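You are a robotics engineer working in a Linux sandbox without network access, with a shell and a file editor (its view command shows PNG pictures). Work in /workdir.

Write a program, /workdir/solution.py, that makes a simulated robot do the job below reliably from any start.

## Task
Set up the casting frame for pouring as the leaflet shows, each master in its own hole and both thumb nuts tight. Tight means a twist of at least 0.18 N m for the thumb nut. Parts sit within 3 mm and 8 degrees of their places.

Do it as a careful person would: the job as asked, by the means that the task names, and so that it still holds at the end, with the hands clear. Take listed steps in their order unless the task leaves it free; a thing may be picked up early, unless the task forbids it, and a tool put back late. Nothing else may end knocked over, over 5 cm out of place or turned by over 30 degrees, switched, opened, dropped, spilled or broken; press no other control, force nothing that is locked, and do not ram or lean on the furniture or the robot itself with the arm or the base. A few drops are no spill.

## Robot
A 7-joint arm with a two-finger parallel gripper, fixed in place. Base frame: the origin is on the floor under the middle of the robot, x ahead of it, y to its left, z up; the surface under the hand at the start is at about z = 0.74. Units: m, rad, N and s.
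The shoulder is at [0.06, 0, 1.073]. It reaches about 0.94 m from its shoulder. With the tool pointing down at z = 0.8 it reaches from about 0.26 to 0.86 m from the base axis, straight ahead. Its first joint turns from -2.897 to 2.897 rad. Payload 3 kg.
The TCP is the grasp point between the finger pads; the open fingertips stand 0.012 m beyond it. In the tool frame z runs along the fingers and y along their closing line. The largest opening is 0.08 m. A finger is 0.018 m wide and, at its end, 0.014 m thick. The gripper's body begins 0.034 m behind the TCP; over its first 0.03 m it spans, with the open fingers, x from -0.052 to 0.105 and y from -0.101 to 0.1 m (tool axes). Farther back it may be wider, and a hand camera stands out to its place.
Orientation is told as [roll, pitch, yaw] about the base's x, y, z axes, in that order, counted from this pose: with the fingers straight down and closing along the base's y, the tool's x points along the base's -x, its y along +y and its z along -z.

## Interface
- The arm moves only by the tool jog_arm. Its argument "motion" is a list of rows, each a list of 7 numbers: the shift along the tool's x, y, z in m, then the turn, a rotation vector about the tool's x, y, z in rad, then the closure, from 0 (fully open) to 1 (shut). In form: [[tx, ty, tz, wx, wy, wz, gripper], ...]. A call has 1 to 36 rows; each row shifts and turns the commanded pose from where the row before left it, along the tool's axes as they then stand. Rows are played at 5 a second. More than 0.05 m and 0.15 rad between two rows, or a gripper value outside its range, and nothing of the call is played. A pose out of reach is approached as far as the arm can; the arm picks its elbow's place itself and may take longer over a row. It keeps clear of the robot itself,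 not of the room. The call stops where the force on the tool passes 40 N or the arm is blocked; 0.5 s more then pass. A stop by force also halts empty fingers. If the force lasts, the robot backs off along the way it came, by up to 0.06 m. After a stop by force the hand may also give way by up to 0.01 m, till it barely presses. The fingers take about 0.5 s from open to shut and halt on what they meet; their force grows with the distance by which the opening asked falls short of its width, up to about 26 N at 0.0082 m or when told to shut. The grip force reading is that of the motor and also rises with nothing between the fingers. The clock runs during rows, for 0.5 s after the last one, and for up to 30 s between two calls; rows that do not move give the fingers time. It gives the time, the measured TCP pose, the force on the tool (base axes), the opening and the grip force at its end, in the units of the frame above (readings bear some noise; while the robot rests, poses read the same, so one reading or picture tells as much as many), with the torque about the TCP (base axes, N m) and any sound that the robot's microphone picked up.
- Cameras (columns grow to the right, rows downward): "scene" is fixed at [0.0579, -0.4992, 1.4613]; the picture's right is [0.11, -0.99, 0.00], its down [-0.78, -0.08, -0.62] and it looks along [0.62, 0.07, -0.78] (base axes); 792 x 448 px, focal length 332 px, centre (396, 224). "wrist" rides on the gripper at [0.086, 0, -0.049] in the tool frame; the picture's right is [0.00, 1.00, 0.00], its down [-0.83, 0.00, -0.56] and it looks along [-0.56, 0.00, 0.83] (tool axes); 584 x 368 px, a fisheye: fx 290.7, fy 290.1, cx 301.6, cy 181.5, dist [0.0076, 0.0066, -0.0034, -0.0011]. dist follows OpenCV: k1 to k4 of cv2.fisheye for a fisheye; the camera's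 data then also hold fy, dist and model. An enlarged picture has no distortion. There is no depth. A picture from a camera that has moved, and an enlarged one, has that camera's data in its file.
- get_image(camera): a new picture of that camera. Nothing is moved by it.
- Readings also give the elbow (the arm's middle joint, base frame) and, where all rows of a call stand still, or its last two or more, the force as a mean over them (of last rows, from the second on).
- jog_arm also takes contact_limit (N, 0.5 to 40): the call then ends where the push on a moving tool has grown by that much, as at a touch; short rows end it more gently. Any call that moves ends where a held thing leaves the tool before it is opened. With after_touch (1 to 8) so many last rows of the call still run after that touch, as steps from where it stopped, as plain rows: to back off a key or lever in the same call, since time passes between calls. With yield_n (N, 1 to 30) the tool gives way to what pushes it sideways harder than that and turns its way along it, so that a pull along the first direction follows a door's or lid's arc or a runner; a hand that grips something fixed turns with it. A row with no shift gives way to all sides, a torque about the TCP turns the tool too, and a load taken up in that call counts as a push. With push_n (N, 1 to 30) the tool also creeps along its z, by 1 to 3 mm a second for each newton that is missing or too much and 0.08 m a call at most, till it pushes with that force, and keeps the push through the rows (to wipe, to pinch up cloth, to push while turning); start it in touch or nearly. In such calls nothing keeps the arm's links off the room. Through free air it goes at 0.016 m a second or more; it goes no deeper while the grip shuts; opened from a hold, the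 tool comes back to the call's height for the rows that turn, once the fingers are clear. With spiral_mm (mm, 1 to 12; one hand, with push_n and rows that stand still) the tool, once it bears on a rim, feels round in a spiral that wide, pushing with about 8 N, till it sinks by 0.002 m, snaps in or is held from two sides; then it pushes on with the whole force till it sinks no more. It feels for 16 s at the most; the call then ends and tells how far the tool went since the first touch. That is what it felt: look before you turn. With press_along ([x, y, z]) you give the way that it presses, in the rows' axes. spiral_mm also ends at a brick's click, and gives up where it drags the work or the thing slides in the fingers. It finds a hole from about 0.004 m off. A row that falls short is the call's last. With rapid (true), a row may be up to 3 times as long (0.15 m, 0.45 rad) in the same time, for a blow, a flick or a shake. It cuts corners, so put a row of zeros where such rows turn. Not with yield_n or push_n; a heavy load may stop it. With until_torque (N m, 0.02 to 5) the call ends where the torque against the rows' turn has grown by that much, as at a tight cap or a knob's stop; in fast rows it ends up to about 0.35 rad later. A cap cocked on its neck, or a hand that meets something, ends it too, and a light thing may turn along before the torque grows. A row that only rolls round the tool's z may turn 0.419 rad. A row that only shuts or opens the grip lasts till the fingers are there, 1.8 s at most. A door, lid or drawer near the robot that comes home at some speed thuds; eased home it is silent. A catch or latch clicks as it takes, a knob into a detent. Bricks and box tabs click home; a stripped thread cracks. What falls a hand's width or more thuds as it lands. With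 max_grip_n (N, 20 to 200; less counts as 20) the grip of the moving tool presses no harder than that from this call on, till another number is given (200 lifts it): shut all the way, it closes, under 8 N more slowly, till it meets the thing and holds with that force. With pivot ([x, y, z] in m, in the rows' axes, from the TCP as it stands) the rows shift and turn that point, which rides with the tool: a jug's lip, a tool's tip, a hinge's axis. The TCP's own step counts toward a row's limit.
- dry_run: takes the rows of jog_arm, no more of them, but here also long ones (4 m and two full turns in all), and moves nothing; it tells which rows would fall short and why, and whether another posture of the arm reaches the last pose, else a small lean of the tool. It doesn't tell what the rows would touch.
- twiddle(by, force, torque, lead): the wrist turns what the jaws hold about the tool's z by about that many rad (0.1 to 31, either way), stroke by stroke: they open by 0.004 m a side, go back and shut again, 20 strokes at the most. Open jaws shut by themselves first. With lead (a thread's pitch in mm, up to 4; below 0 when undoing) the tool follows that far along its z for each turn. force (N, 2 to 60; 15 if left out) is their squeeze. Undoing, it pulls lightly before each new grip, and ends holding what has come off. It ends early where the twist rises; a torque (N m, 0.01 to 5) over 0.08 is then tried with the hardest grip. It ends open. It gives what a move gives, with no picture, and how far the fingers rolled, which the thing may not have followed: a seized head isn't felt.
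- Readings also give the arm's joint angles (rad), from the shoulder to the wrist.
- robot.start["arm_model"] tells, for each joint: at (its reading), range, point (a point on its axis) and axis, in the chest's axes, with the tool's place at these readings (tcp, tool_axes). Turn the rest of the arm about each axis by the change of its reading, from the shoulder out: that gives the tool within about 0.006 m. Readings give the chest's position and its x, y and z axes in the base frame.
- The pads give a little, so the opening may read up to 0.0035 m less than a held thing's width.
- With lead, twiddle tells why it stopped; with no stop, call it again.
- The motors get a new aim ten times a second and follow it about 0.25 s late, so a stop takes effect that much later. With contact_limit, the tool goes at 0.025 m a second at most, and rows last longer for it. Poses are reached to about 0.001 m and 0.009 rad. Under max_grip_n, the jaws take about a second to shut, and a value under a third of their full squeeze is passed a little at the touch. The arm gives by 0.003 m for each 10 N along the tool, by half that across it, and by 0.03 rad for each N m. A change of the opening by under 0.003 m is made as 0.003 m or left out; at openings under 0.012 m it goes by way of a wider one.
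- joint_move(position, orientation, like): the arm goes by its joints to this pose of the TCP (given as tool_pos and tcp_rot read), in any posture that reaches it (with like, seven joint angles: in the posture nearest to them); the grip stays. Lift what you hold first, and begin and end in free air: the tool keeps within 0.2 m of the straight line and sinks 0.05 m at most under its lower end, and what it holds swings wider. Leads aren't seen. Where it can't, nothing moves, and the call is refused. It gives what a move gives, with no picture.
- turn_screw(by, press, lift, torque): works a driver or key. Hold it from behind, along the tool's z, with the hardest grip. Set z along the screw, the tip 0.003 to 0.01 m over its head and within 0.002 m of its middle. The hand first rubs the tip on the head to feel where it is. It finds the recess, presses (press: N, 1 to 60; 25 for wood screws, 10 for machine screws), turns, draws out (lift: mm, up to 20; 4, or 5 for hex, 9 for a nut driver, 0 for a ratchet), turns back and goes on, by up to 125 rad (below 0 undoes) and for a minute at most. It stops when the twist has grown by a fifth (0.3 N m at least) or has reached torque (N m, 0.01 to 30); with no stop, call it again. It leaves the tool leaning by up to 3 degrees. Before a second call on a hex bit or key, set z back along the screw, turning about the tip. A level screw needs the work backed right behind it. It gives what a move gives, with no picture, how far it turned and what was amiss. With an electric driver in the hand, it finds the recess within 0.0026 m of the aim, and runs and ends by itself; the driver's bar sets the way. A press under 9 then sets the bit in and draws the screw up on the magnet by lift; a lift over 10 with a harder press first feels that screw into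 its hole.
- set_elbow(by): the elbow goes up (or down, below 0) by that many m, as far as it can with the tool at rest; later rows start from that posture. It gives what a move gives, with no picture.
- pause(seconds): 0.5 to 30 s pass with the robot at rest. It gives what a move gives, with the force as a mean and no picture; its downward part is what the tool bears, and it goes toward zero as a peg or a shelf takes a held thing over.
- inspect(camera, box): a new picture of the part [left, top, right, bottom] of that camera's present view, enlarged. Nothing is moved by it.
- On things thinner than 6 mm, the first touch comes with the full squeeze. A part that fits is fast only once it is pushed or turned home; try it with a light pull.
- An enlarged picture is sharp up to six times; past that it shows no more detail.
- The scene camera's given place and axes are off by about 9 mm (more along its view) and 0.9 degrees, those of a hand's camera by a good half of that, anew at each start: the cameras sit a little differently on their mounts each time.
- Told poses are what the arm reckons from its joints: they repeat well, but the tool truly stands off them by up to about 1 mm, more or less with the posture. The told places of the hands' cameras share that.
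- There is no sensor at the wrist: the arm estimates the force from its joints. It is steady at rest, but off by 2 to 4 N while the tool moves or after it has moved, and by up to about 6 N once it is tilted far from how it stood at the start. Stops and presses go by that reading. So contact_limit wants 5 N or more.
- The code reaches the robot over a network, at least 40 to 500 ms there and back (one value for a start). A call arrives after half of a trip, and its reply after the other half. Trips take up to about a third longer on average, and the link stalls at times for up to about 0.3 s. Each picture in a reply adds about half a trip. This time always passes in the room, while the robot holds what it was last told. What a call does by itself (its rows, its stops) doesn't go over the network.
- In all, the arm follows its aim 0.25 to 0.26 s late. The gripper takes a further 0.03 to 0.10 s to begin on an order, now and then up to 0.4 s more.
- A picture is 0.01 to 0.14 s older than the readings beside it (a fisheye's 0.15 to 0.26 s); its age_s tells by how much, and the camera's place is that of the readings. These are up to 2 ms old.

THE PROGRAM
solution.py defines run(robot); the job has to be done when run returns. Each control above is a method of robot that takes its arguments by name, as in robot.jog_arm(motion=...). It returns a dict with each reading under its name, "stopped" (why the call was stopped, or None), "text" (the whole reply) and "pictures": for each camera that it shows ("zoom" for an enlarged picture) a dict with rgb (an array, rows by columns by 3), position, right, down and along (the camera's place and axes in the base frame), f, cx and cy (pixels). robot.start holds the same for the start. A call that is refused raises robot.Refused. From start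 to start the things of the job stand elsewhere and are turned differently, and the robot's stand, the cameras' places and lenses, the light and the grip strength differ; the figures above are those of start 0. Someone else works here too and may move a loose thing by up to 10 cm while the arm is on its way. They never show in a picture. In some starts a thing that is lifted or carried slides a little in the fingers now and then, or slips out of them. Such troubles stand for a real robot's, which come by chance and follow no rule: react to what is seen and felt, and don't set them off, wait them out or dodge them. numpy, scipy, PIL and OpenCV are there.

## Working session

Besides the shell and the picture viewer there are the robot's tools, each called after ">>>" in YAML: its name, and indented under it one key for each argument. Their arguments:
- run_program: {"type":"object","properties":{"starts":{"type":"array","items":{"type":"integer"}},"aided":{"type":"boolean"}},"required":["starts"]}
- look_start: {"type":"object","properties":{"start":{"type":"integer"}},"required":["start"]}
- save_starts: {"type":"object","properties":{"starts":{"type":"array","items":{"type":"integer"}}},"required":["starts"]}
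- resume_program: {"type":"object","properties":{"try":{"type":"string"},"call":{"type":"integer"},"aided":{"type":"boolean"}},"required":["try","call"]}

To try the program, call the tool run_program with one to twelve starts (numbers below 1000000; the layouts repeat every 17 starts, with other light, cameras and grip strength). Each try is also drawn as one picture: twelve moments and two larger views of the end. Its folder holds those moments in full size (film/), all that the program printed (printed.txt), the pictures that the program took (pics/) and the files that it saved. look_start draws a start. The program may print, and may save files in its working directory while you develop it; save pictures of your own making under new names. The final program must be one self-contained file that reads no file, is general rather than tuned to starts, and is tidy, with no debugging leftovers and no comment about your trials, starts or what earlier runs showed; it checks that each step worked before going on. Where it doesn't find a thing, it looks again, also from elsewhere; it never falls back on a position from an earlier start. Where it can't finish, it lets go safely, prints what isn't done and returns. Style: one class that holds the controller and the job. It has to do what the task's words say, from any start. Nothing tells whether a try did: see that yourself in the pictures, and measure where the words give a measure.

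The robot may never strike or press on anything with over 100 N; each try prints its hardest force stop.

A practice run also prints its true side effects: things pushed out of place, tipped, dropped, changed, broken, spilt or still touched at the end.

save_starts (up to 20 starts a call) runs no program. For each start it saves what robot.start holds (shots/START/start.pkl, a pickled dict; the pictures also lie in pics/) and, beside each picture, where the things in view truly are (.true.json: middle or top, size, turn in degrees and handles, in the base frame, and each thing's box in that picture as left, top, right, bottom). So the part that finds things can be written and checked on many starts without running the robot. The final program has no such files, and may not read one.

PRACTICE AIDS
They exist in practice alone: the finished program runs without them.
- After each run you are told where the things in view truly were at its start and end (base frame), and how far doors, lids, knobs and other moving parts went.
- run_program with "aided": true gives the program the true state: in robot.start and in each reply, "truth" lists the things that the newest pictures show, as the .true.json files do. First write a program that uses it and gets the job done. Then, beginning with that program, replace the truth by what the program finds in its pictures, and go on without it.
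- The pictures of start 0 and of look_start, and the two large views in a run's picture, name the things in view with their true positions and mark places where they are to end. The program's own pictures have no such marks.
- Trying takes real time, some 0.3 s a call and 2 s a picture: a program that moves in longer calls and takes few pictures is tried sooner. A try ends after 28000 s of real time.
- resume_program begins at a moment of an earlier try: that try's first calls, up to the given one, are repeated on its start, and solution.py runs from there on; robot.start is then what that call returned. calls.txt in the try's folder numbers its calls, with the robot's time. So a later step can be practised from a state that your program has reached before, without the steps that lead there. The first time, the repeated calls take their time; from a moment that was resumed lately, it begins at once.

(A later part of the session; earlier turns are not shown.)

```bash
cd /workdir && ls src dev runs && cat src/a_head.py src/b_shapes.py
```

```text
dev:
base.py
cal.py
collect.py
d007_full.npy
d007_plate.npy
exp1.py
fitm.py
fitp.py
m1.py
model_cat.json
model_cone.json
model_mushroom.json
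model_owl.json
model_pawn.json
model_penguin.json
model_rabbit.json
mont.py
off.py
pk.py
pv.py
sil.py
t1.py
t2.py
t3.py
t4.py
t5.py
t6.py
t7.py
t8.py
t9.py
vis.py

runs:
002_start1
003_start0
004_start0
005_start0
006_start1
006_start13
006_start18
006_start2
006_start3
006_start4
006_start5
006_start7
006_start8
007_start0
008_start12
009_start0
010_start0
011_start24
011_start36

src:
a_head.py
b_shapes.py
c_arm.py
d_see.py
"""Sets up the casting frame: masters, walls, clamp bar and thumb nuts, in the leaflet's order.

Every part is measured by fitting its shape to the wrist camera's pictures: on the table, in the
fingers and at its place. Poses are 4 x 4 matrices in m; the parts' dimensions are given in mm.
"""
from types import SimpleNamespace

import cv2
import numpy as np
from scipy import ndimage
from scipy.spatial import ConvexHull, cKDTree
from scipy.spatial.transform import Rotation

MM = 1e-3
UP = np.array([0.0, 0.0, 1.0])
SHOULDER = np.array([0.06, 0.0, 0.0])
FINGERS_DOWN = np.diag([-1.0, 1.0, -1.0, 1.0])


def pose(at=(0, 0, 0), turn=(0, 0, 0)):
    """The pose with this place and rotation vector."""
    matrix = np.eye(4)
    matrix[:3, :3] = Rotation.from_rotvec(np.array(turn, float)).as_matrix()
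    matrix[:3, 3] = at
    return matrix


def upright(at, yaw):
    return pose(at, yaw * UP)


def inverse(matrix):
    return np.linalg.inv(matrix)


def carry(matrix, points):
    return np.asarray(points, float) @ matrix[:3, :3].T + matrix[:3, 3]


def shifted(matrix, by):
    return pose(by) @ matrix


def turn_of(matrix):
    return Rotation.from_matrix(matrix[..., :3, :3]).as_rotvec()


def yaw_of(matrix):
    return np.arctan2(matrix[1, 0], matrix[0, 0])


def tilt_of(matrix):
    return np.arccos(np.clip(matrix[2, 2], -1, 1))


def wrap(angle):
    return (angle + np.pi) % (2 * np.pi) - np.pi


def norm(vectors):
    return np.linalg.norm(vectors, axis=-1)


def heading(angle):
    return np.array([np.cos(angle), np.sin(angle), 0.0])


def polar(point):
    """Bearing and distance from the shoulder's upright axis."""
    x, y = point[0] - SHOULDER[0], point[1] - SHOULDER[1]
    return np.arctan2(y, x), np.hypot(x, y)


def to_course(tool):
    """A tool pose as bearing, distance, height, lean (two numbers) and roll, in which paths are drawn."""
    bearing, distance = polar(tool[:3, 3])
    local = upright((0, 0, 0), -bearing) @ tool @ FINGERS_DOWN
    axis = np.cross(UP, local[:3, 2])
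    lean = axis / max(norm(axis), 1e-9) * tilt_of(local)
    roll = yaw_of(pose(turn=-lean) @ local)
    return np.array([bearing, distance, tool[2, 3], lean[0], lean[1], wrap(roll - MID_ROLL) + MID_ROLL])


def from_course(course):
    bearing, distance, height, side, forward, roll = course
    return (upright(SHOULDER + distance * heading(bearing) + height * UP, bearing)
            @ pose(turn=(side, forward, 0)) @ upright((0, 0, 0), roll) @ FINGERS_DOWN)


MID_ROLL = 0.785
CAMERA = pose((0.086, 0, -0.049))
CAMERA[:3, :3] = np.array([[0, -0.8277, -0.5611], [1, 0, 0], [0, -0.5611, 0.8277]]) / np.hypot(0.8277, 0.5611)


def ball(x, y, z, *radii):
    count = 260 if max(radii) > 5 else 70
    height = (np.arange(count) + 0.5) * 2 / count - 1
    around = np.arange(count) * np.pi * (3 - np.sqrt(5))
    unit = np.c_[np.sqrt(1 - height ** 2) * np.cos(around), np.sqrt(1 - height ** 2) * np.sin(around), height]
    return (unit * radii * (1 + 1.5 / count) + [x, y, z]) * MM


def rod(*ends):
    return np.vstack([ball(*ends[:4]), ball(*ends[4:])])


def drum(*levels, x=0):
    """A round piece through these heights and radii."""
    ring = np.array([heading(angle) for angle in np.arange(40) * np.pi / 20])
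    return np.vstack([ring * radius + [x, 0, z] for z, radius in zip(levels[::2], levels[1::2])]) * MM


def block(xs, ys, zs):
    return np.array([(x, y, z) for x in xs for y in ys for z in zs]) * MM


def pair(piece, axis=0):
    return piece, piece * np.where(np.arange(3) == axis, -1, 1)


def skin(pieces, spacing):
    """Points about this far apart on the faces of convex pieces."""
    points = []
    for piece in pieces:
        for a, b, c in piece[ConvexHull(piece).simplices]:
            count = int(max(norm(b - a), norm(c - a), norm(c - b)) / spacing) + 1
            u, v = np.array(np.triu_indices(count + 1))[..., None] / count
            points.append(a + (b - a) * u + (c - a) * (1 - v))
    points = np.vstack(points)
    return points[np.unique(np.round(points / spacing), axis=0, return_index=True)[1]]


def figure(*pieces):
    """A master's origin is the end of its peg, and it faces along -y."""
    return [drum(0, 4.2, 0.8, 4.9, 6, 4.9), drum(6, 10, 16.5, 10), *pieces]


def long_wall():
    def length(x0, x1):
        return np.vstack([block((x0, x1), (-3, 3), (0, 70)), block((x0 + 1, x1 - 1), (-1.5, 1.5), (72,))])
    return [block((-95, 95), (-3, 3), (0, 36)), length(-76.1, 76.1), *pair(length(82.9, 95))]


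def short_wall():
    return [block((-61, 61), (-3, 3), (36, 72)), block((-42.1, 42.1), (-3, 3), (0, 72)),
            *pair(block((48.9, 61), (-3, 3), (0, 72)))]


def fingers(opening):
    half = opening / 2 / MM
    pad = block((-9, 9), (half, half + 14), (-6, 12))
    link = np.vstack([block((-9, 9), (half + 6, half + 14), (-6,)), block((-11, 11), (half + 12, half + 26), (-25, -34))])
    return [*pair(pad, 1), *pair(link, 1)]


def kind(colour, pieces, turns, family):
    """A sort of part. `turns` tells in how many turns about its upright axis it looks the same, 0 if in all."""
    corners = np.vstack(pieces)
    corners = corners[ConvexHull(corners).vertices]
    return SimpleNamespace(colour=colour, pieces=pieces, turns=turns, family=family, corners=corners,
                           middle=UP * corners[:, 2].max() / 2, radius=np.ptp(corners, axis=0).max() / 2,
                           skin=skin(pieces, 3 * MM))


KINDS = {
    "cone": kind("white", figure(drum(16.5, 9.3, 28, 4.8)), 0, "master"),
    "pawn": kind("green", figure(
        ball(0, 0, 51.5, 7.1), ball(0, 0, 43, 7.8, 7.8, 1.5), drum(23, 7.4, 43, 3.0),
        ball(0, 0, 18, 12.5, 12.5, 6)), 0, "master"),
    "mushroom": kind("red", figure(
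        ball(0, 0, 41.5, 13.1, 13.1, 6.8), drum(18, 5, 38, 3.5), ball(0, 0, 17.3, 10, 10, 1.9),
        rod(7.3, -3.9, 19.3, 1.9, 9.9, -5.3, 27.5, 1.8), ball(9.5, -5.2, 27.3, 4.1, 4.1, 2.5)), 1, "master"),
    "penguin": kind("blue", figure(
        ball(0, 0, 29.8, 10.2, 9.4, 15.8), ball(0, -0.9, 47.5, 6.8), rod(0, -6.1, 47.5, 2.1, 0, -12.4, 46.5, 0.4),
        *pair(rod(9.1, 0, 39, 2.7, 14.1, 0.7, 25.5, 1.3)), *pair(ball(4.1, -7.8, 17.5, 2.8, 4.5, 1.2)),
        ball(0, 9.6, 18.2, 3.6, 4.2, 1.9)), 1, "master"),
    "owl": kind("purple", figure(
        ball(0, 0, 31.5, 11.8, 10.5, 17.3), ball(0, -0.9, 48, 10.5, 9.1, 8.3), *pair(rod(5.6, 0, 52.2, 3, 9.1, 0, 58.5, 0.7)),
        *pair(ball(10.5, 1.2, 32.5, 2.8, 7, 11.2)), *pair(ball(4.1, -8.5, 18.2, 3.2, 3.9, 1.7)),
        rod(0, -9.1, 47.2, 1.9, 0, -11.6, 44.5, 0.5)), 1, "master"),
    "cat": kind("yellow", figure(
        ball(0, 1.9, 26.6, 9.2, 10.3, 11.1), ball(0, -1.5, 36.6, 6.5, 6.2, 8.1), ball(0, -3.4, 46.6, 6.9, 6.1, 5.8),
        *pair(rod(3.6, -2.6, 49.3, 2.5, 5.3, -2.6, 54.8, 0.7)), *pair(rod(2.9, -5.5, 34, 2.5, 3, -7.1, 18, 2.6)),
        *pair(ball(6.6, -1.4, 18, 2.8, 7, 2.2)), rod(0, 11.6, 19, 1.5, 9.4, 10, 18.4, 1.8),
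        rod(9.4, 10, 18.4, 1.8, 12.2, 0.7, 18.4, 1.8), rod(12.2, 0.7, 18.4, 1.8, 11.1, -7, 18.6, 0.6)), 1, "master"),
    "rabbit": kind("pink", figure(
        ball(0, 2.2, 24.1, 8, 10.2, 9), ball(0, -4.7, 35.1, 5.5, 6.6, 5.1), *pair(ball(2.9, -1.4, 45.1, 1.9, 1.4, 7.8)),
        ball(0, 12.8, 21.2, 2.9), *pair(rod(2.6, -6.3, 27.6, 1.6, 2.3, -7.6, 17.8, 2.1)),
        *pair(ball(5.8, -0.9, 17.9, 2.7, 8.1, 2.3))), 1, "master"),
    "long wall": kind("teal", long_wall(), 2, "wall"),
    "short wall": kind("orange", short_wall(), 2, "wall"),
    "clamp bar": kind("black", [block((-119, 119), (-10, 10), (0, 12))], 2, "bar"),
    "thumb nut": kind("yellow", [drum(0, 9, 4, 9), drum(4, 15, 13.5, 15, 14, 14.5)], 0, "nut"),
}

# The leaflet's steps: each part's x, y, z and turn on the plate, whose FRONT label lies towards -y.
STEPS = [
    ("cone", 54, 20, 10, 0), ("mushroom", -18, 20, 10, 0), ("penguin", -54, 20, 10, 0), ("pawn", 18, 20, 10, 0),
    ("cone", -54, -20, 10, 0), ("rabbit", 54, -20, 10, 0), ("owl", -18, -20, 10, 0), ("cat", 18, -20, 10, 0),
    ("long wall", 0, 45.5, 8, 0), ("long wall", 0, -45.5, 8, 0),
    ("short wall", 79.5, 0, 8, 90), ("short wall", -79.5, 0, 8, 90),
    ("clamp bar", 0, 0, 80, 0),
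    ("thumb nut", -109, 0, 92, 0), ("thumb nut", 109, 0, 92, 0),
]
PLATE_TOP, STUD_X, STUD_TOP = 16 * MM, 109 * MM, 107 * MM
PLATE = block((-122, 122), (-70, 70), (0, 16))
STUDS = pair(drum(16, 4, 105, 4, 107, 2.6, x=109))
LEAFLET = carry(pose(turn=(-np.radians(25), 0, 0)), block((-165, 165), (0, 3), (0, 250)))


def plate_edges():
    """Points on the edges of the plate's top faces, with the directions that lead off those faces."""
    marks = []

    def rectangle(x0, x1, y0, y1, sign=1):
        for side, x, y in (-sign, x0, y0), (sign, x1, y1):
            marks.extend((u, y, 0, side) for u in np.linspace(x0 + 3, x1 - 3, int(x1 - x0) // 6))
            marks.extend((x, v, side, 0) for v in np.linspace(y0 + 3, y1 - 3, int(y1 - y0) // 5))

    for xs in (-121, -83.5), (-75.5, 75.5), (83.5, 121):
        for ys in (-69, -49.5), (-41.5, 41.5), (49.5, 69):
            rectangle(*xs, *ys)
    rectangle(-24, 24, -66, -54, -1)
    for _, x, y, _, _ in STEPS[:8]:
        marks.extend((x + 6.1 * u, y + 6.1 * v, -u, -v) for u, v, _ in map(heading, np.arange(16) * np.pi / 8))
    marks = np.array(marks)
    return np.c_[marks[:, :2] * MM, np.full(len(marks), PLATE_TOP)], np.c_[marks[:, 2:], np.zeros(len(marks))]


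PLATE_EDGES, PLATE_EDGE_NORMALS = plate_edges()

# Ranges of hue (degrees), saturation, and brightness as a share of the table's.
COLOURS = {
    "wood": (25, 50, 0.22, 0.6, 0.15, 9), "yellow": (28, 60, 0.66, 1, 0.2, 9), "orange": (8, 26, 0.62, 1, 0.15, 9),
    "red": (348, 367, 0.6, 1, 0.15, 9), "pink": (320, 358, 0.28, 0.62, 0.3, 9), "purple": (248, 305, 0.28, 1, 0.1, 9),
    "blue": (208, 242, 0.36, 1, 0.12, 9), "teal": (162, 198, 0.42, 1, 0.1, 9), "green": (75, 145, 0.33, 1, 0.1, 9),
    "grey": (0, 360, 0, 0.22, 0.35, 9), "white": (0, 360, 0, 0.26, 0.8, 9), "black": (0, 360, 0, 0.6, 0, 0.33),
}
WOOD_RATIOS = np.array([1.145, 1.0, 0.712])
```

```bash
cd /workdir && cat src/c_arm.py src/d_see.py
```

```text
class Unfinished(Exception):
    pass


class FrameSetter:
    """The controller and the job."""

    def __init__(self, robot):
        self.robot = robot
        self.reading = robot.start
        self.closure = 0.0
        self.offset = np.zeros(6)
        self.mount = np.eye(4)
        self.gains = np.ones(3, np.float32)
        self.table = 0.74
        self.plate = self.leaflet = None
        self.parts = [SimpleNamespace(name=name, kind=KINDS[name], pose=None, place=None) for name, *_ in STEPS]
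        self.lens = self.make_view(robot.start["pictures"]["wrist"])

    # ---- The arm

    def told_pose(self):
        turn = Rotation.from_euler("xyz", self.reading["tcp_rot"]).as_rotvec()
        return pose(self.reading["tool_pos"], turn) @ FINGERS_DOWN

    def tool(self):
        """The tool's pose in the frame in which the wrist camera's place is told."""
        tool = self.told_pose()
        tool[:3, :3] = pose(turn=self.offset[3:])[:3, :3] @ tool[:3, :3]
        return shifted(tool, self.offset[:3])

    def jog(self, path, step=0.045, rest=0, **options):
        """Goes through these poses in straight lines. Tells why it was stopped, or None."""
        rows, here = [], self.tool()
        for goal in path:
            move = inverse(here) @ goal
            shift, turn = move[:3, 3], turn_of(move)
            count = int(max(1, np.ceil(norm(shift) / step), np.ceil(norm(turn) / min(0.14, 12 * step))))
            for row in range(count):
                along = pose(turn=turn * row / count)[:3, :3].T @ shift / count
                rows.append([*map(float, along), *map(float, turn / count), self.closure])
            here = goal
        rows += [[0.0] * 6 + [self.closure]] * rest
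        for first in range(0, len(rows), 36):
            self.reading = self.robot.jog_arm(motion=rows[first:first + 36], **options)
            if self.reading["stopped"]:
                break
        return self.reading["stopped"]

    def set_opening(self, opening, **options):
        self.closure = float(np.clip(1 - opening / 0.08, 0, 1))
        self.jog([], rest=1, **options)

    def chain(self, angles):
        """Tool places and axes, and the joints' axes and points, for rows of joint angles."""
        model = self.robot.start["arm_model"]
        axes, origin = np.tile(np.eye(3), (len(angles), 1, 1)), np.tile(self.robot.start["chest position"], (len(angles), 1))
        joint_axes, joint_points = [], []
        for joint, (axis, point, at) in enumerate(zip(model["axis"], np.array(model["point"]), model["at"])):
            axis = np.array(axis) / norm(axis)
            joint_axes.append(axes @ axis)
            joint_points.append(axes @ point + origin)
            axes = axes @ Rotation.from_rotvec(np.outer(angles[:, joint] - at, axis)).as_matrix()
            origin = joint_points[-1] - axes @ point
        return (axes @ np.array(model["tcp"]) + origin, axes @ np.array(model["tool_axes"]).T,
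                np.stack(joint_axes, 1), np.stack(joint_points, 1))

    def postures(self, tools):
        """Joint angles for these tool poses, and which of the poses are within easy reach."""
        tools = np.array(tools)
        limits = np.array(self.robot.start["arm_model"]["range"]) + [0.15, -0.15]
        limits[3, 0] = 0.68
        usual = np.array([[course[0], 0.4, 0, 1.9, 0, 0.8, -course[5]] for course in map(to_course, tools)])
        angles = np.clip(usual, *limits.T)
        free = np.ones(angles.shape)
        for _ in range(40):
            place, axes, joint_axes, joint_points = self.chain(angles)
            error = np.c_[tools[:, :3, 3] - place, 0.3 * turn_of(tools[:, :3, :3] @ axes.transpose(0, 2, 1))]
            rates = np.concatenate([np.cross(joint_axes, place[:, None] - joint_points), 0.3 * joint_axes], 2)
            rates *= free[..., None]
            step = (rates @ np.linalg.solve(rates.transpose(0, 2, 1) @ rates + 2e-4 * np.eye(6), error[..., None]))[..., 0]
            wanted = angles + step / np.maximum(1, np.abs(step).max(1, keepdims=True) / 0.3)
            angles = np.clip(wanted, *limits.T)
            free = np.where(angles == wanted, 1.0, 0.3)
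        return angles, (norm(error) < 0.7 * MM) & (np.abs(angles[:, 2]) < 0.7)

    # ---- Pictures

    def make_view(self, picture):
        told = pose(picture["position"])
        left, _, right = np.linalg.svd(np.array([picture["right"], picture["down"], picture["along"]]).T)
        told[:3, :3] = left @ right
        return SimpleNamespace(rgb=picture["rgb"], told=told, tool=told @ inverse(CAMERA), opening=self.reading["width"],
                               focal=np.array([picture["f"], picture.get("fy", picture["f"])]), dist=picture.get("dist"),
                               centre=np.array([picture["cx"], picture["cy"]]), maps={})

    def snap(self, point=None, radius=None):
        """A wrist picture: the whole of it, or enlarged to this radius around a point."""
        if point is None:
            view = self.make_view(self.robot.get_image(camera="wrist")["pictures"]["wrist"])
        else:
            self.lens.told = self.tool() @ CAMERA
            size = np.array(self.lens.rgb.shape[1::-1])
            half = np.clip(self.lens.focal[0] * np.arctan(radius / norm(point - self.lens.told[:3, 3])), 48, 165)
            middle = np.clip(self.project(self.lens, point), half, size - half)
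            box = [int(edge) for edge in (*(middle - half), *(middle + half))]
            view = self.make_view(self.robot.inspect(camera="wrist", box=box)["pictures"]["zoom"])
        told = self.told_pose()
        seen = np.r_[view.tool[:3, 3] - told[:3, 3], turn_of(view.tool @ inverse(told))]
        self.offset += 0.4 * (seen - self.offset)
        return view

    def camera(self, view):
        return view.told @ self.mount

    def project(self, view, points):
        camera = self.camera(view)
        local = (np.asarray(points) - camera[:3, 3]) @ camera[:3, :3]
        if view.dist is None:
            return view.centre + view.focal * local[..., :2] / np.maximum(local[..., 2:], 1e-3)
        radius = norm(local[..., :2])[..., None] + 1e-12
        angle = np.arctan2(radius, local[..., 2:])
        bent = angle * np.polyval([*view.dist[::-1], 1], np.minimum(angle, 1.4) ** 2)
        return view.centre + view.focal * local[..., :2] * bent / radius

    def rays(self, view, pixels):
        flat = (np.asarray(pixels, float) - view.centre) / view.focal
        if view.dist is not None:
            bent = angle = norm(flat)[..., None] + 1e-12
            for _ in range(5):
                angle = bent / np.polyval([*view.dist[::-1], 1], angle ** 2)
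            flat = flat * np.tan(np.minimum(angle, 1.5)) / bent
        local = np.concatenate([flat, np.ones_like(flat[..., :1])], -1)
        return local / norm(local)[..., None] @ self.camera(view)[:3, :3].T

    def on_level(self, view, pixels, height):
        origin, rays = self.camera(view)[:3, 3], self.rays(view, pixels)
        return origin + rays * (height - origin[2]) / np.minimum(rays[..., 2:], -1e-3)

    def balance(self, views):
        """Takes the camera's colour cast from the table's wood."""
        colours = np.vstack([view.rgb[::4, ::4].reshape(-1, 3) for view in views]) + 1.0
        ratios = colours / colours[:, 1:2]
        wood = (np.abs(np.log(ratios / WOOD_RATIOS)) < [0.15, 1, 0.2]).all(1) & (colours[:, 1] > 40)
        if wood.any():
            self.gains = (WOOD_RATIOS / np.median(ratios[wood], 0)).astype(np.float32)

    def smooth(self, view):
        if "smooth" not in view.maps:
            view.maps["smooth"] = cv2.GaussianBlur(view.rgb.astype(np.float32), (0, 0), 0.8) * self.gains
        return view.maps["smooth"]

    def colour(self, view, name):
        """1 where the picture has this colour, else 0."""
        if "tones" not in view.maps:
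            hue, saturation, value = cv2.split(cv2.cvtColor(self.smooth(view), cv2.COLOR_RGB2HSV))
            wood = (hue > 28) & (hue < 46) & (saturation > 0.28) & (saturation < 0.55)
            view.maps["tones"] = hue, saturation, value / (np.median(value[wood]) if wood.mean() > 0.03 else 150)
        if name not in view.maps:
            hue, saturation, value = view.maps["tones"]
            first, last, dull, rich, dark, bright = COLOURS[name]
            view.maps[name] = (((hue - first) % 360 <= last - first) & (saturation >= dull) & (saturation <= rich)
                               & (value >= dark) & (value <= bright)).astype(np.uint8)
        return view.maps[name]

    @staticmethod
    def read(image, pixels):
        pixels = np.asarray(pixels, np.float32)
        return cv2.remap(image, pixels[..., 0], pixels[..., 1], cv2.INTER_LINEAR, borderMode=cv2.BORDER_REPLICATE)

    @staticmethod
    def look_up(image, pixels, beyond):
        column, row = np.moveaxis(np.round(np.clip(pixels, -9, 9999)).astype(int), -1, 0)
        inside = (column >= 0) & (row >= 0) & (column < image.shape[1]) & (row < image.shape[0])
        return np.where(inside, image[row * inside, column * inside], beyond)

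    def metres_per_pixel(self, view, points):
        return norm(points - self.camera(view)[:3, 3]) / view.focal[0]

    def outline(self, view, pieces, placed):
        """A shape's silhouette, with points on its rim (in the shape's frame), their pixels and outward normals."""
        mask = np.zeros(view.rgb.shape[:2], np.uint8)
        to_camera = inverse(self.camera(view)) @ placed
        rims = [(np.zeros((0, 3)), np.zeros((0, 2)), np.zeros((0, 2)))]
        for piece in pieces:
            local = carry(to_camera, piece)
            if local[:, 2].min() < 0.01:
                continue
            flat = (local[:, :2] / local[:, 2:] * view.focal).astype(np.float32)
            loop = cv2.convexHull(flat, returnPoints=False)[:, 0]
            loop = np.r_[loop, loop[0]]
            run = np.r_[0, np.cumsum(norm(np.diff(flat[loop], axis=0)))]
            stops = np.linspace(0, run[-1], int(np.clip(run[-1] / 3, 12, 500)), endpoint=False)
            points = np.stack([np.interp(np.r_[stops, run[:-1]], run, column) for column in piece[loop].T], 1)
            pixels = np.clip(self.project(view, carry(placed, points)), -3000, 3000)
            cv2.fillPoly(mask, [np.round(pixels[np.argsort(np.r_[stops, run[:-1]])] * 16).astype(np.int32)], 1, shift=4)
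            points, pixels = points[:len(stops)], pixels[:len(stops)]
            along = np.roll(pixels, -1, 0) - np.roll(pixels, 1, 0)
            rims.append((points, pixels, along[:, ::-1] * [1, -1] / (norm(along)[:, None] + 1e-9)))
        points, pixels, normals = map(np.vstack, zip(*rims))
        outer = self.look_up(mask, pixels + 2 * normals, 1) == 0
        return mask, points[outer], pixels[outer], normals[outer]

    def hand_cover(self, view):
        if "hand" not in view.maps:
            mask = self.outline(view, [*fingers(view.opening), block((-24, 24), (-104, 104), (-50, -34))], view.tool)[0]
            mask = cv2.dilate(mask, np.ones((int(view.focal[0] / 45) | 1,) * 2))
            if view.dist is not None:
                rows, columns = np.indices(mask.shape)
                mask[np.hypot(columns - view.centre[0], rows - view.centre[1]) > 0.98 * view.focal[0]] = 1
            view.maps["hand"] = mask
        return view.maps["hand"]

    def cover(self, view, behind, subject=None):
        """The pixels in which the hand, or something known that stands before this point, is in the way."""
        mask, eye = self.hand_cover(view).copy(), self.camera(view)[:3, 3]
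        things = [(part.kind.pieces, part.pose, part.kind.corners) for part in self.parts
                  if part is not subject and part.pose is not None]
        if self.plate is not None:
            things += [([stud], self.plate, stud) for stud in STUDS]
        for pieces, placed, corners in things:
            if behind is None or norm(carry(placed, corners.mean(0)) - eye) < norm(behind - eye):
                mask |= cv2.dilate(self.outline(view, pieces, placed)[0], np.ones((5, 5)))
        return mask

    # ---- Fitting shapes to pictures

    @staticmethod
    def peak_offset(strength, index):
        rows = np.arange(len(index))
        index = np.clip(index, 1, strength.shape[1] - 2)
        before, at, after = (strength[rows, index + step] for step in (-1, 0, 1))
        return index + np.clip(0.5 * (after - before) / np.maximum(2 * at - before - after, 1e-6), -1, 1)

    def match_rim(self, view, shape, placed, hidden, reach, by_colour):
        """Pairs the points on a part's rim with the picture's nearest edges, of its colour or of any kind."""
        _, points, pixels, normals = self.outline(view, shape.pieces, placed)
        clear = (self.look_up(hidden, pixels + 3 * normals, 1) | self.look_up(hidden, pixels - 3 * normals, 1)) == 0
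        points, pixels, normals = points[clear], pixels[clear], normals[clear]
        if len(points) < 5:
            return None
        scale = self.metres_per_pixel(view, carry(placed, points))
        span = max(reach / np.median(scale), 2.5)
        steps = np.linspace(-span - 2, span + 2, 31)
        line = pixels[:, None] + steps[:, None] * normals[:, None]
        if by_colour:
            profile = self.read(self.colour(view, shape.colour).astype(np.float32), line)
            strength, least = -ndimage.gaussian_filter1d(profile, 2, axis=1, order=1, mode="nearest"), 0.08
        else:
            strength, least = norm(np.gradient(self.read(self.smooth(view), line), steps, axis=1)), 3.0
        index = (strength * np.exp(-0.5 * (steps / span) ** 2)).argmax(1)
        found = (strength[np.arange(len(index)), index] > least) & (index > 0) & (index < 30)
        offsets = steps[0] + self.peak_offset(strength, index) * (steps[1] - steps[0])
        return SimpleNamespace(view=view, points=points[found], normals=normals[found], scale=scale[found], tried=len(points),
                               edges=(pixels + offsets[:, None] * normals)[found])

    def misfit(self, matches, placed):
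        return np.concatenate([((self.project(match.view, carry(placed, match.points)) - match.edges) * match.normals).sum(1)
                               * match.scale for match in matches])

    def solve(self, matches, model, values, spreads, reach):
        """Moves the values that `model` turns into a pose so that the matches fit, as far as their spreads allow."""
        if not matches:
            return values
        noise = np.concatenate([0.12 * MM + 0.25 * match.scale for match in matches])
        share = np.concatenate([np.full(len(match.points), 20 / max(match.tried, 60)) for match in matches])
        for _ in range(3):
            misfit = self.misfit(matches, model(values))
            slopes = np.stack([self.misfit(matches, model(values + 1e-5 * unit)) - misfit for unit in np.eye(len(values))], 1) / 1e-5
            weights = share / noise ** 2 / (1 + (misfit / (noise + 0.3 * reach)) ** 2) ** 2
            values = values - np.linalg.solve(slopes.T @ (slopes * weights[:, None]) + np.diag(spreads ** -2.0),
                                              slopes.T @ (weights * misfit) + values / spreads ** 2)
        return values

    def agreement(self, matches, placed):
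        """The share of the visible edge that the pictures confirm."""
        if not matches:
            return 0.0
        tolerance = np.concatenate([0.3 * MM + 0.5 * match.scale for match in matches])
        return np.exp(-0.5 * (self.misfit(matches, placed) / tolerance) ** 2).sum() / sum(match.tried for match in matches)

    def fit(self, shape, views, covers, start, spreads, frame=None, coarse=(10, 5, 2.5)):
        """Refines a part's pose. The spreads (mm, degrees) tell how far it may be off along and about the frame's axes."""
        frame = pose(start[:3, 3]) if frame is None else frame
        spreads = np.r_[np.array(spreads[:3]) * MM, np.radians(spreads[3:])]

        def model(values):
            return frame @ pose(values[:3], values[3:]) @ inverse(frame) @ start

        values = np.zeros(6)
        for reach, by_colour in [(reach * MM, True) for reach in coarse] + [(1.5 * MM, False), (0.7 * MM, False), (0.7 * MM, False)]:
            matches = [self.match_rim(view, shape, model(values), hidden, reach, by_colour) for view, hidden in zip(views, covers)]
            matches = [match for match in matches if match]
            values = self.solve(matches, model, values, spreads, reach)
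        placed = model(values)
        return placed, self.agreement(matches, placed) * min(1, self.filling(shape, views, covers, placed) / 0.7)

    def filling(self, shape, views, covers, placed):
        """The share of a part's visible silhouette that has its colour."""
        coloured = visible = 0
        for view, hidden in zip(views, covers):
            inside = self.outline(view, shape.pieces, placed)[0] > hidden
            coloured += self.colour(view, "grey" if shape.colour == "white" else shape.colour)[inside].sum()
            visible += inside.sum()
        return coloured / max(visible, 1)

    def guess_poses(self, shape, views, covers, point):
        """Poses in which a part would touch the planes that graze the patches of its colour around this point."""
        normals, levels = [], []
        for view, hidden in zip(views, covers):
            patch = cv2.morphologyEx(self.colour(view, shape.colour) & ~hidden, cv2.MORPH_OPEN, np.ones((2, 2)))
            labels = cv2.connectedComponents(patch)[1]
            rows, columns = np.nonzero(labels)
            away = norm(np.c_[columns, rows] - self.project(view, point)) * self.metres_per_pixel(view, point)
            near = labels[rows, columns][away < shape.radius]
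            if len(near) < 20:
                continue
            pixels = np.c_[columns, rows][(labels[rows, columns] == np.bincount(near).argmax()) & (away < 2.2 * shape.radius)]
            for way in map(heading, np.arange(20) * np.pi / 10):
                extreme = pixels[(pixels @ way[:2]).argmax()]
                if not self.look_up(hidden, extreme + 3 * way[:2], 1):
                    normal = np.cross(*self.rays(view, [extreme, extreme + [way[1], -way[0]]]))
                    normals.append(normal / norm(normal))
                    levels.append(normals[-1] @ self.camera(view)[:3, 3])
        if len(normals) < 20:
            return []
        normals = np.array(normals)
        turns = self.attitudes(shape)
        room = levels - (np.einsum("hij,ki->hkj", turns, normals) @ shape.corners[::len(shape.corners) // 250 + 1].T).max(2)
        weights = np.ones(room.shape)
        for _ in range(4):
            places = np.linalg.solve(np.einsum("hk,ki,kj->hij", weights, normals, normals) + 1e-6 * np.eye(3),
                                     ((weights * room) @ normals)[..., None])[..., 0]
            errors = np.abs(places @ normals.T - room)
            weights = 1 / (1 + errors / MM)
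        guesses = []
        for best in np.argsort(np.minimum(errors, 4 * MM).mean(1))[:150]:
            guess = pose(places[best], turn_of(turns[best]))
            if len(guesses) < 5 and all(self.turn_between(shape, guess, other) > 0.6 for other in guesses):
                guesses.append(guess)
        return guesses

    @staticmethod
    def attitudes(shape):
        spins = np.arange(0, 360 // shape.turns, 20) if shape.turns else [0]
        angles = [(way, tilt, spin) for tilt in (0, 35, 60, 80, 100, 180) for spin in spins
                  for way in (np.arange(0, 360, 20) if tilt % 180 else (0, 10))]
        return Rotation.from_euler("ZXZ", angles, degrees=True).as_matrix()

    @staticmethod
    def nearest_twin(shape, wanted, actual):
        """Of the poses that look the same as the wanted one, the one that is turned most like the actual one."""
        between = inverse(wanted) @ actual
        spin = np.arctan2(between[1, 0] - between[0, 1], between[0, 0] + between[1, 1])
        if shape.turns:
            spin = np.round(spin * shape.turns / (2 * np.pi)) * 2 * np.pi / shape.turns
        return wanted @ upright((0, 0, 0), spin)

    def turn_between(self, shape, one, other):
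        return norm(turn_of(inverse(self.nearest_twin(shape, one, other)) @ other))

    def fit_anew(self, shape, views, point, subject=None, remembered=None):
        """The pose that suits the pictures best, however the part stands or lies, and how well it suits them."""
        covers = [self.cover(view, point, subject) for view in views]
        starts = [] if remembered is None else [remembered]
        if shape.family in ("master", "nut"):
            starts += [pose((*point[:2], self.table)), *self.guess_poses(shape, views, covers, point)]
        placed, score = max((self.fit(shape, views, covers, start, (9, 9, 9, 9, 9, 20)) for start in starts), key=lambda fit: fit[1])
        if shape.turns == 1:
            spun = [self.fit(shape, views, covers, placed @ upright((0, 0, 0), spin), (9, 9, 9, 9, 9, 20), coarse=(4, 3))
                    for spin in np.arange(1, 8) * np.pi / 4]
            placed, score = max([(placed, score), *spun], key=lambda fit: fit[1])
        if tilt_of(placed) < 0.06 and abs(placed[2, 3] - self.table) < 2 * MM:
            standing = upright((*carry(placed, shape.middle)[:2], self.table), yaw_of(placed))
            placed, score = self.fit(shape, views, covers, standing, (9, 9, 0.1, 0.1, 0.1, 20), coarse=())
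        return placed, score

    # ---- The plate

    def search_plate(self, view, hidden, plate):
        """The plate's pose within 2 cm and 4 degrees of this one that lays its edges on the picture's."""
        across, down = np.meshgrid(np.arange(-145, 146), np.arange(-93, 94))
        level = np.stack([across * MM, down * MM, np.full(across.shape, PLATE_TOP)], -1)
        pixels = self.project(view, carry(plate, level))
        image, clear = self.read(self.smooth(view), pixels), self.look_up(hidden, pixels, 1) == 0
        slopes = [ndimage.gaussian_filter(np.minimum(norm(np.gradient(image, axis=axis)), 15) * clear, 0.8) for axis in (1, 0)]
        slopes = [(slope - ndimage.uniform_filter(slope, 15)).astype(np.float32) for slope in slopes]
        best = (-np.inf, plate)
        for yaw in np.radians(np.arange(-4, 4.1, 0.8)):
            columns, rows = np.round(carry(upright((0, 0, 0), yaw), PLATE_EDGES)[:, :2].T / MM + [[127], [78]]).astype(int)
            total = 0
            for axis, slope in enumerate(slopes):
                template = np.zeros((157, 255), np.float32)
                template[rows, columns] = PLATE_EDGE_NORMALS[:, axis] ** 2
                total = total + cv2.matchTemplate(slope, template, cv2.TM_CCORR)
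            _, score, _, (column, row) = cv2.minMaxLoc(total)
            if score > best[0]:
                best = score, plate @ upright(((column - 18) * MM, (row - 15) * MM, 0), yaw)
        return best[1]

    def match_plate(self, view, hidden, plate, reach):
        """Pairs the plate's edge points with the first edge that is met on the way off the flat top."""
        steps = np.linspace(-reach - 0.4 * MM, reach + 0.4 * MM, 33)
        sideways = np.cross(PLATE_EDGE_NORMALS, UP)
        lines = PLATE_EDGES[:, None] + steps[:, None] * PLATE_EDGE_NORMALS[:, None]
        pixels = self.project(view, carry(plate, lines))
        along = self.project(view, carry(plate, PLATE_EDGES + 0.5 * MM * sideways)) - pixels[:, 16]
        profile = sum(self.read(self.smooth(view), pixels + side * along[:, None]) for side in (-2, -1, 0, 1, 2)) / 5
        strength = norm(np.gradient(profile, axis=1)) / (norm(pixels[:, 17] - pixels[:, 16])[:, None] + 1e-6)
        peaks = ((strength[:, 1:-1] >= strength[:, :-2]) & (strength[:, 1:-1] > strength[:, 2:])
                 & (strength[:, 1:-1] > np.maximum(3.5, 0.4 * strength.max(1, keepdims=True))))
        offsets = steps[0] + self.peak_offset(strength, peaks.argmax(1) + 1) * (steps[1] - steps[0])
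        edges = self.project(view, carry(plate, PLATE_EDGES + offsets[:, None] * PLATE_EDGE_NORMALS))
        clear = (self.look_up(hidden, pixels[:, ::8], 1) == 0).all(1)
        found = clear & peaks.any(1)
        return SimpleNamespace(view=view, points=PLATE_EDGES[found], edges=edges[found], tried=max(clear.sum(), 40),
                               normals=(along[:, ::-1] * [1, -1] / (norm(along)[:, None] + 1e-9))[found],
                               scale=self.metres_per_pixel(view, carry(plate, PLATE_EDGES[found])))

    def fit_plate(self, views, start, spreads=(9, 9, 0.15, 0.02, 0.02, 5)):
        """The plate's pose in these pictures, how well it suits them, and the matches."""
        covers = [self.cover(view, None) for view in views]
        start = self.search_plate(views[0], covers[0], start)
        spreads = np.r_[np.array(spreads[:3]) * MM, np.radians(spreads[3:])]
        values = np.zeros(6)
        for reach in 1.8 * MM, 1.2 * MM, 0.9 * MM:
            matches = [self.match_plate(view, hidden, start @ pose(values[:3], values[3:]), reach) for view, hidden in zip(views, covers)]
            values = self.solve(matches, lambda moved: start @ pose(moved[:3], moved[3:]), values, spreads, 0.5 * reach)
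        plate = start @ pose(values[:3], values[3:])
        return plate, self.agreement(matches, plate), matches

    def calibrate(self, views):
        """Finds how the wrist camera really sits, from pictures of the plate taken from several sides."""
        fits = [self.fit_plate([view], self.plate, (9, 9, 9, 1.5, 1.5, 5)) for view in views]
        matches = [fit[2][0] for fit in fits if fit[1] > 0.3]
        if len(matches) < 3:
            return False
        start, values = self.plate, np.zeros(12)
        spreads = np.r_[20 * MM, 20 * MM, 4 * MM, 1e-3, 1e-3, 0.1, [8 * MM] * 3, [0.015] * 3]

        def model(values):
            self.mount = pose(values[6:9], values[9:])
            return start @ pose(values[:3], values[3:6])

        for reach in 40 * MM, 10 * MM, 2 * MM:
            values = self.solve(matches, model, values, spreads, reach)
        for reach in 1.5 * MM, 1.0 * MM, 0.9 * MM:
            self.plate = model(values)
            for view in views:
                view.maps.pop("hand", None)
            matches = [self.match_plate(view, self.cover(view, None), self.plate, reach) for view in views]
            values = self.solve(matches, model, values, spreads, 0.5 * reach)
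        self.plate = model(values)
        self.table = self.plate[2, 3]
        return self.agreement(matches, self.plate) > 0.35
```

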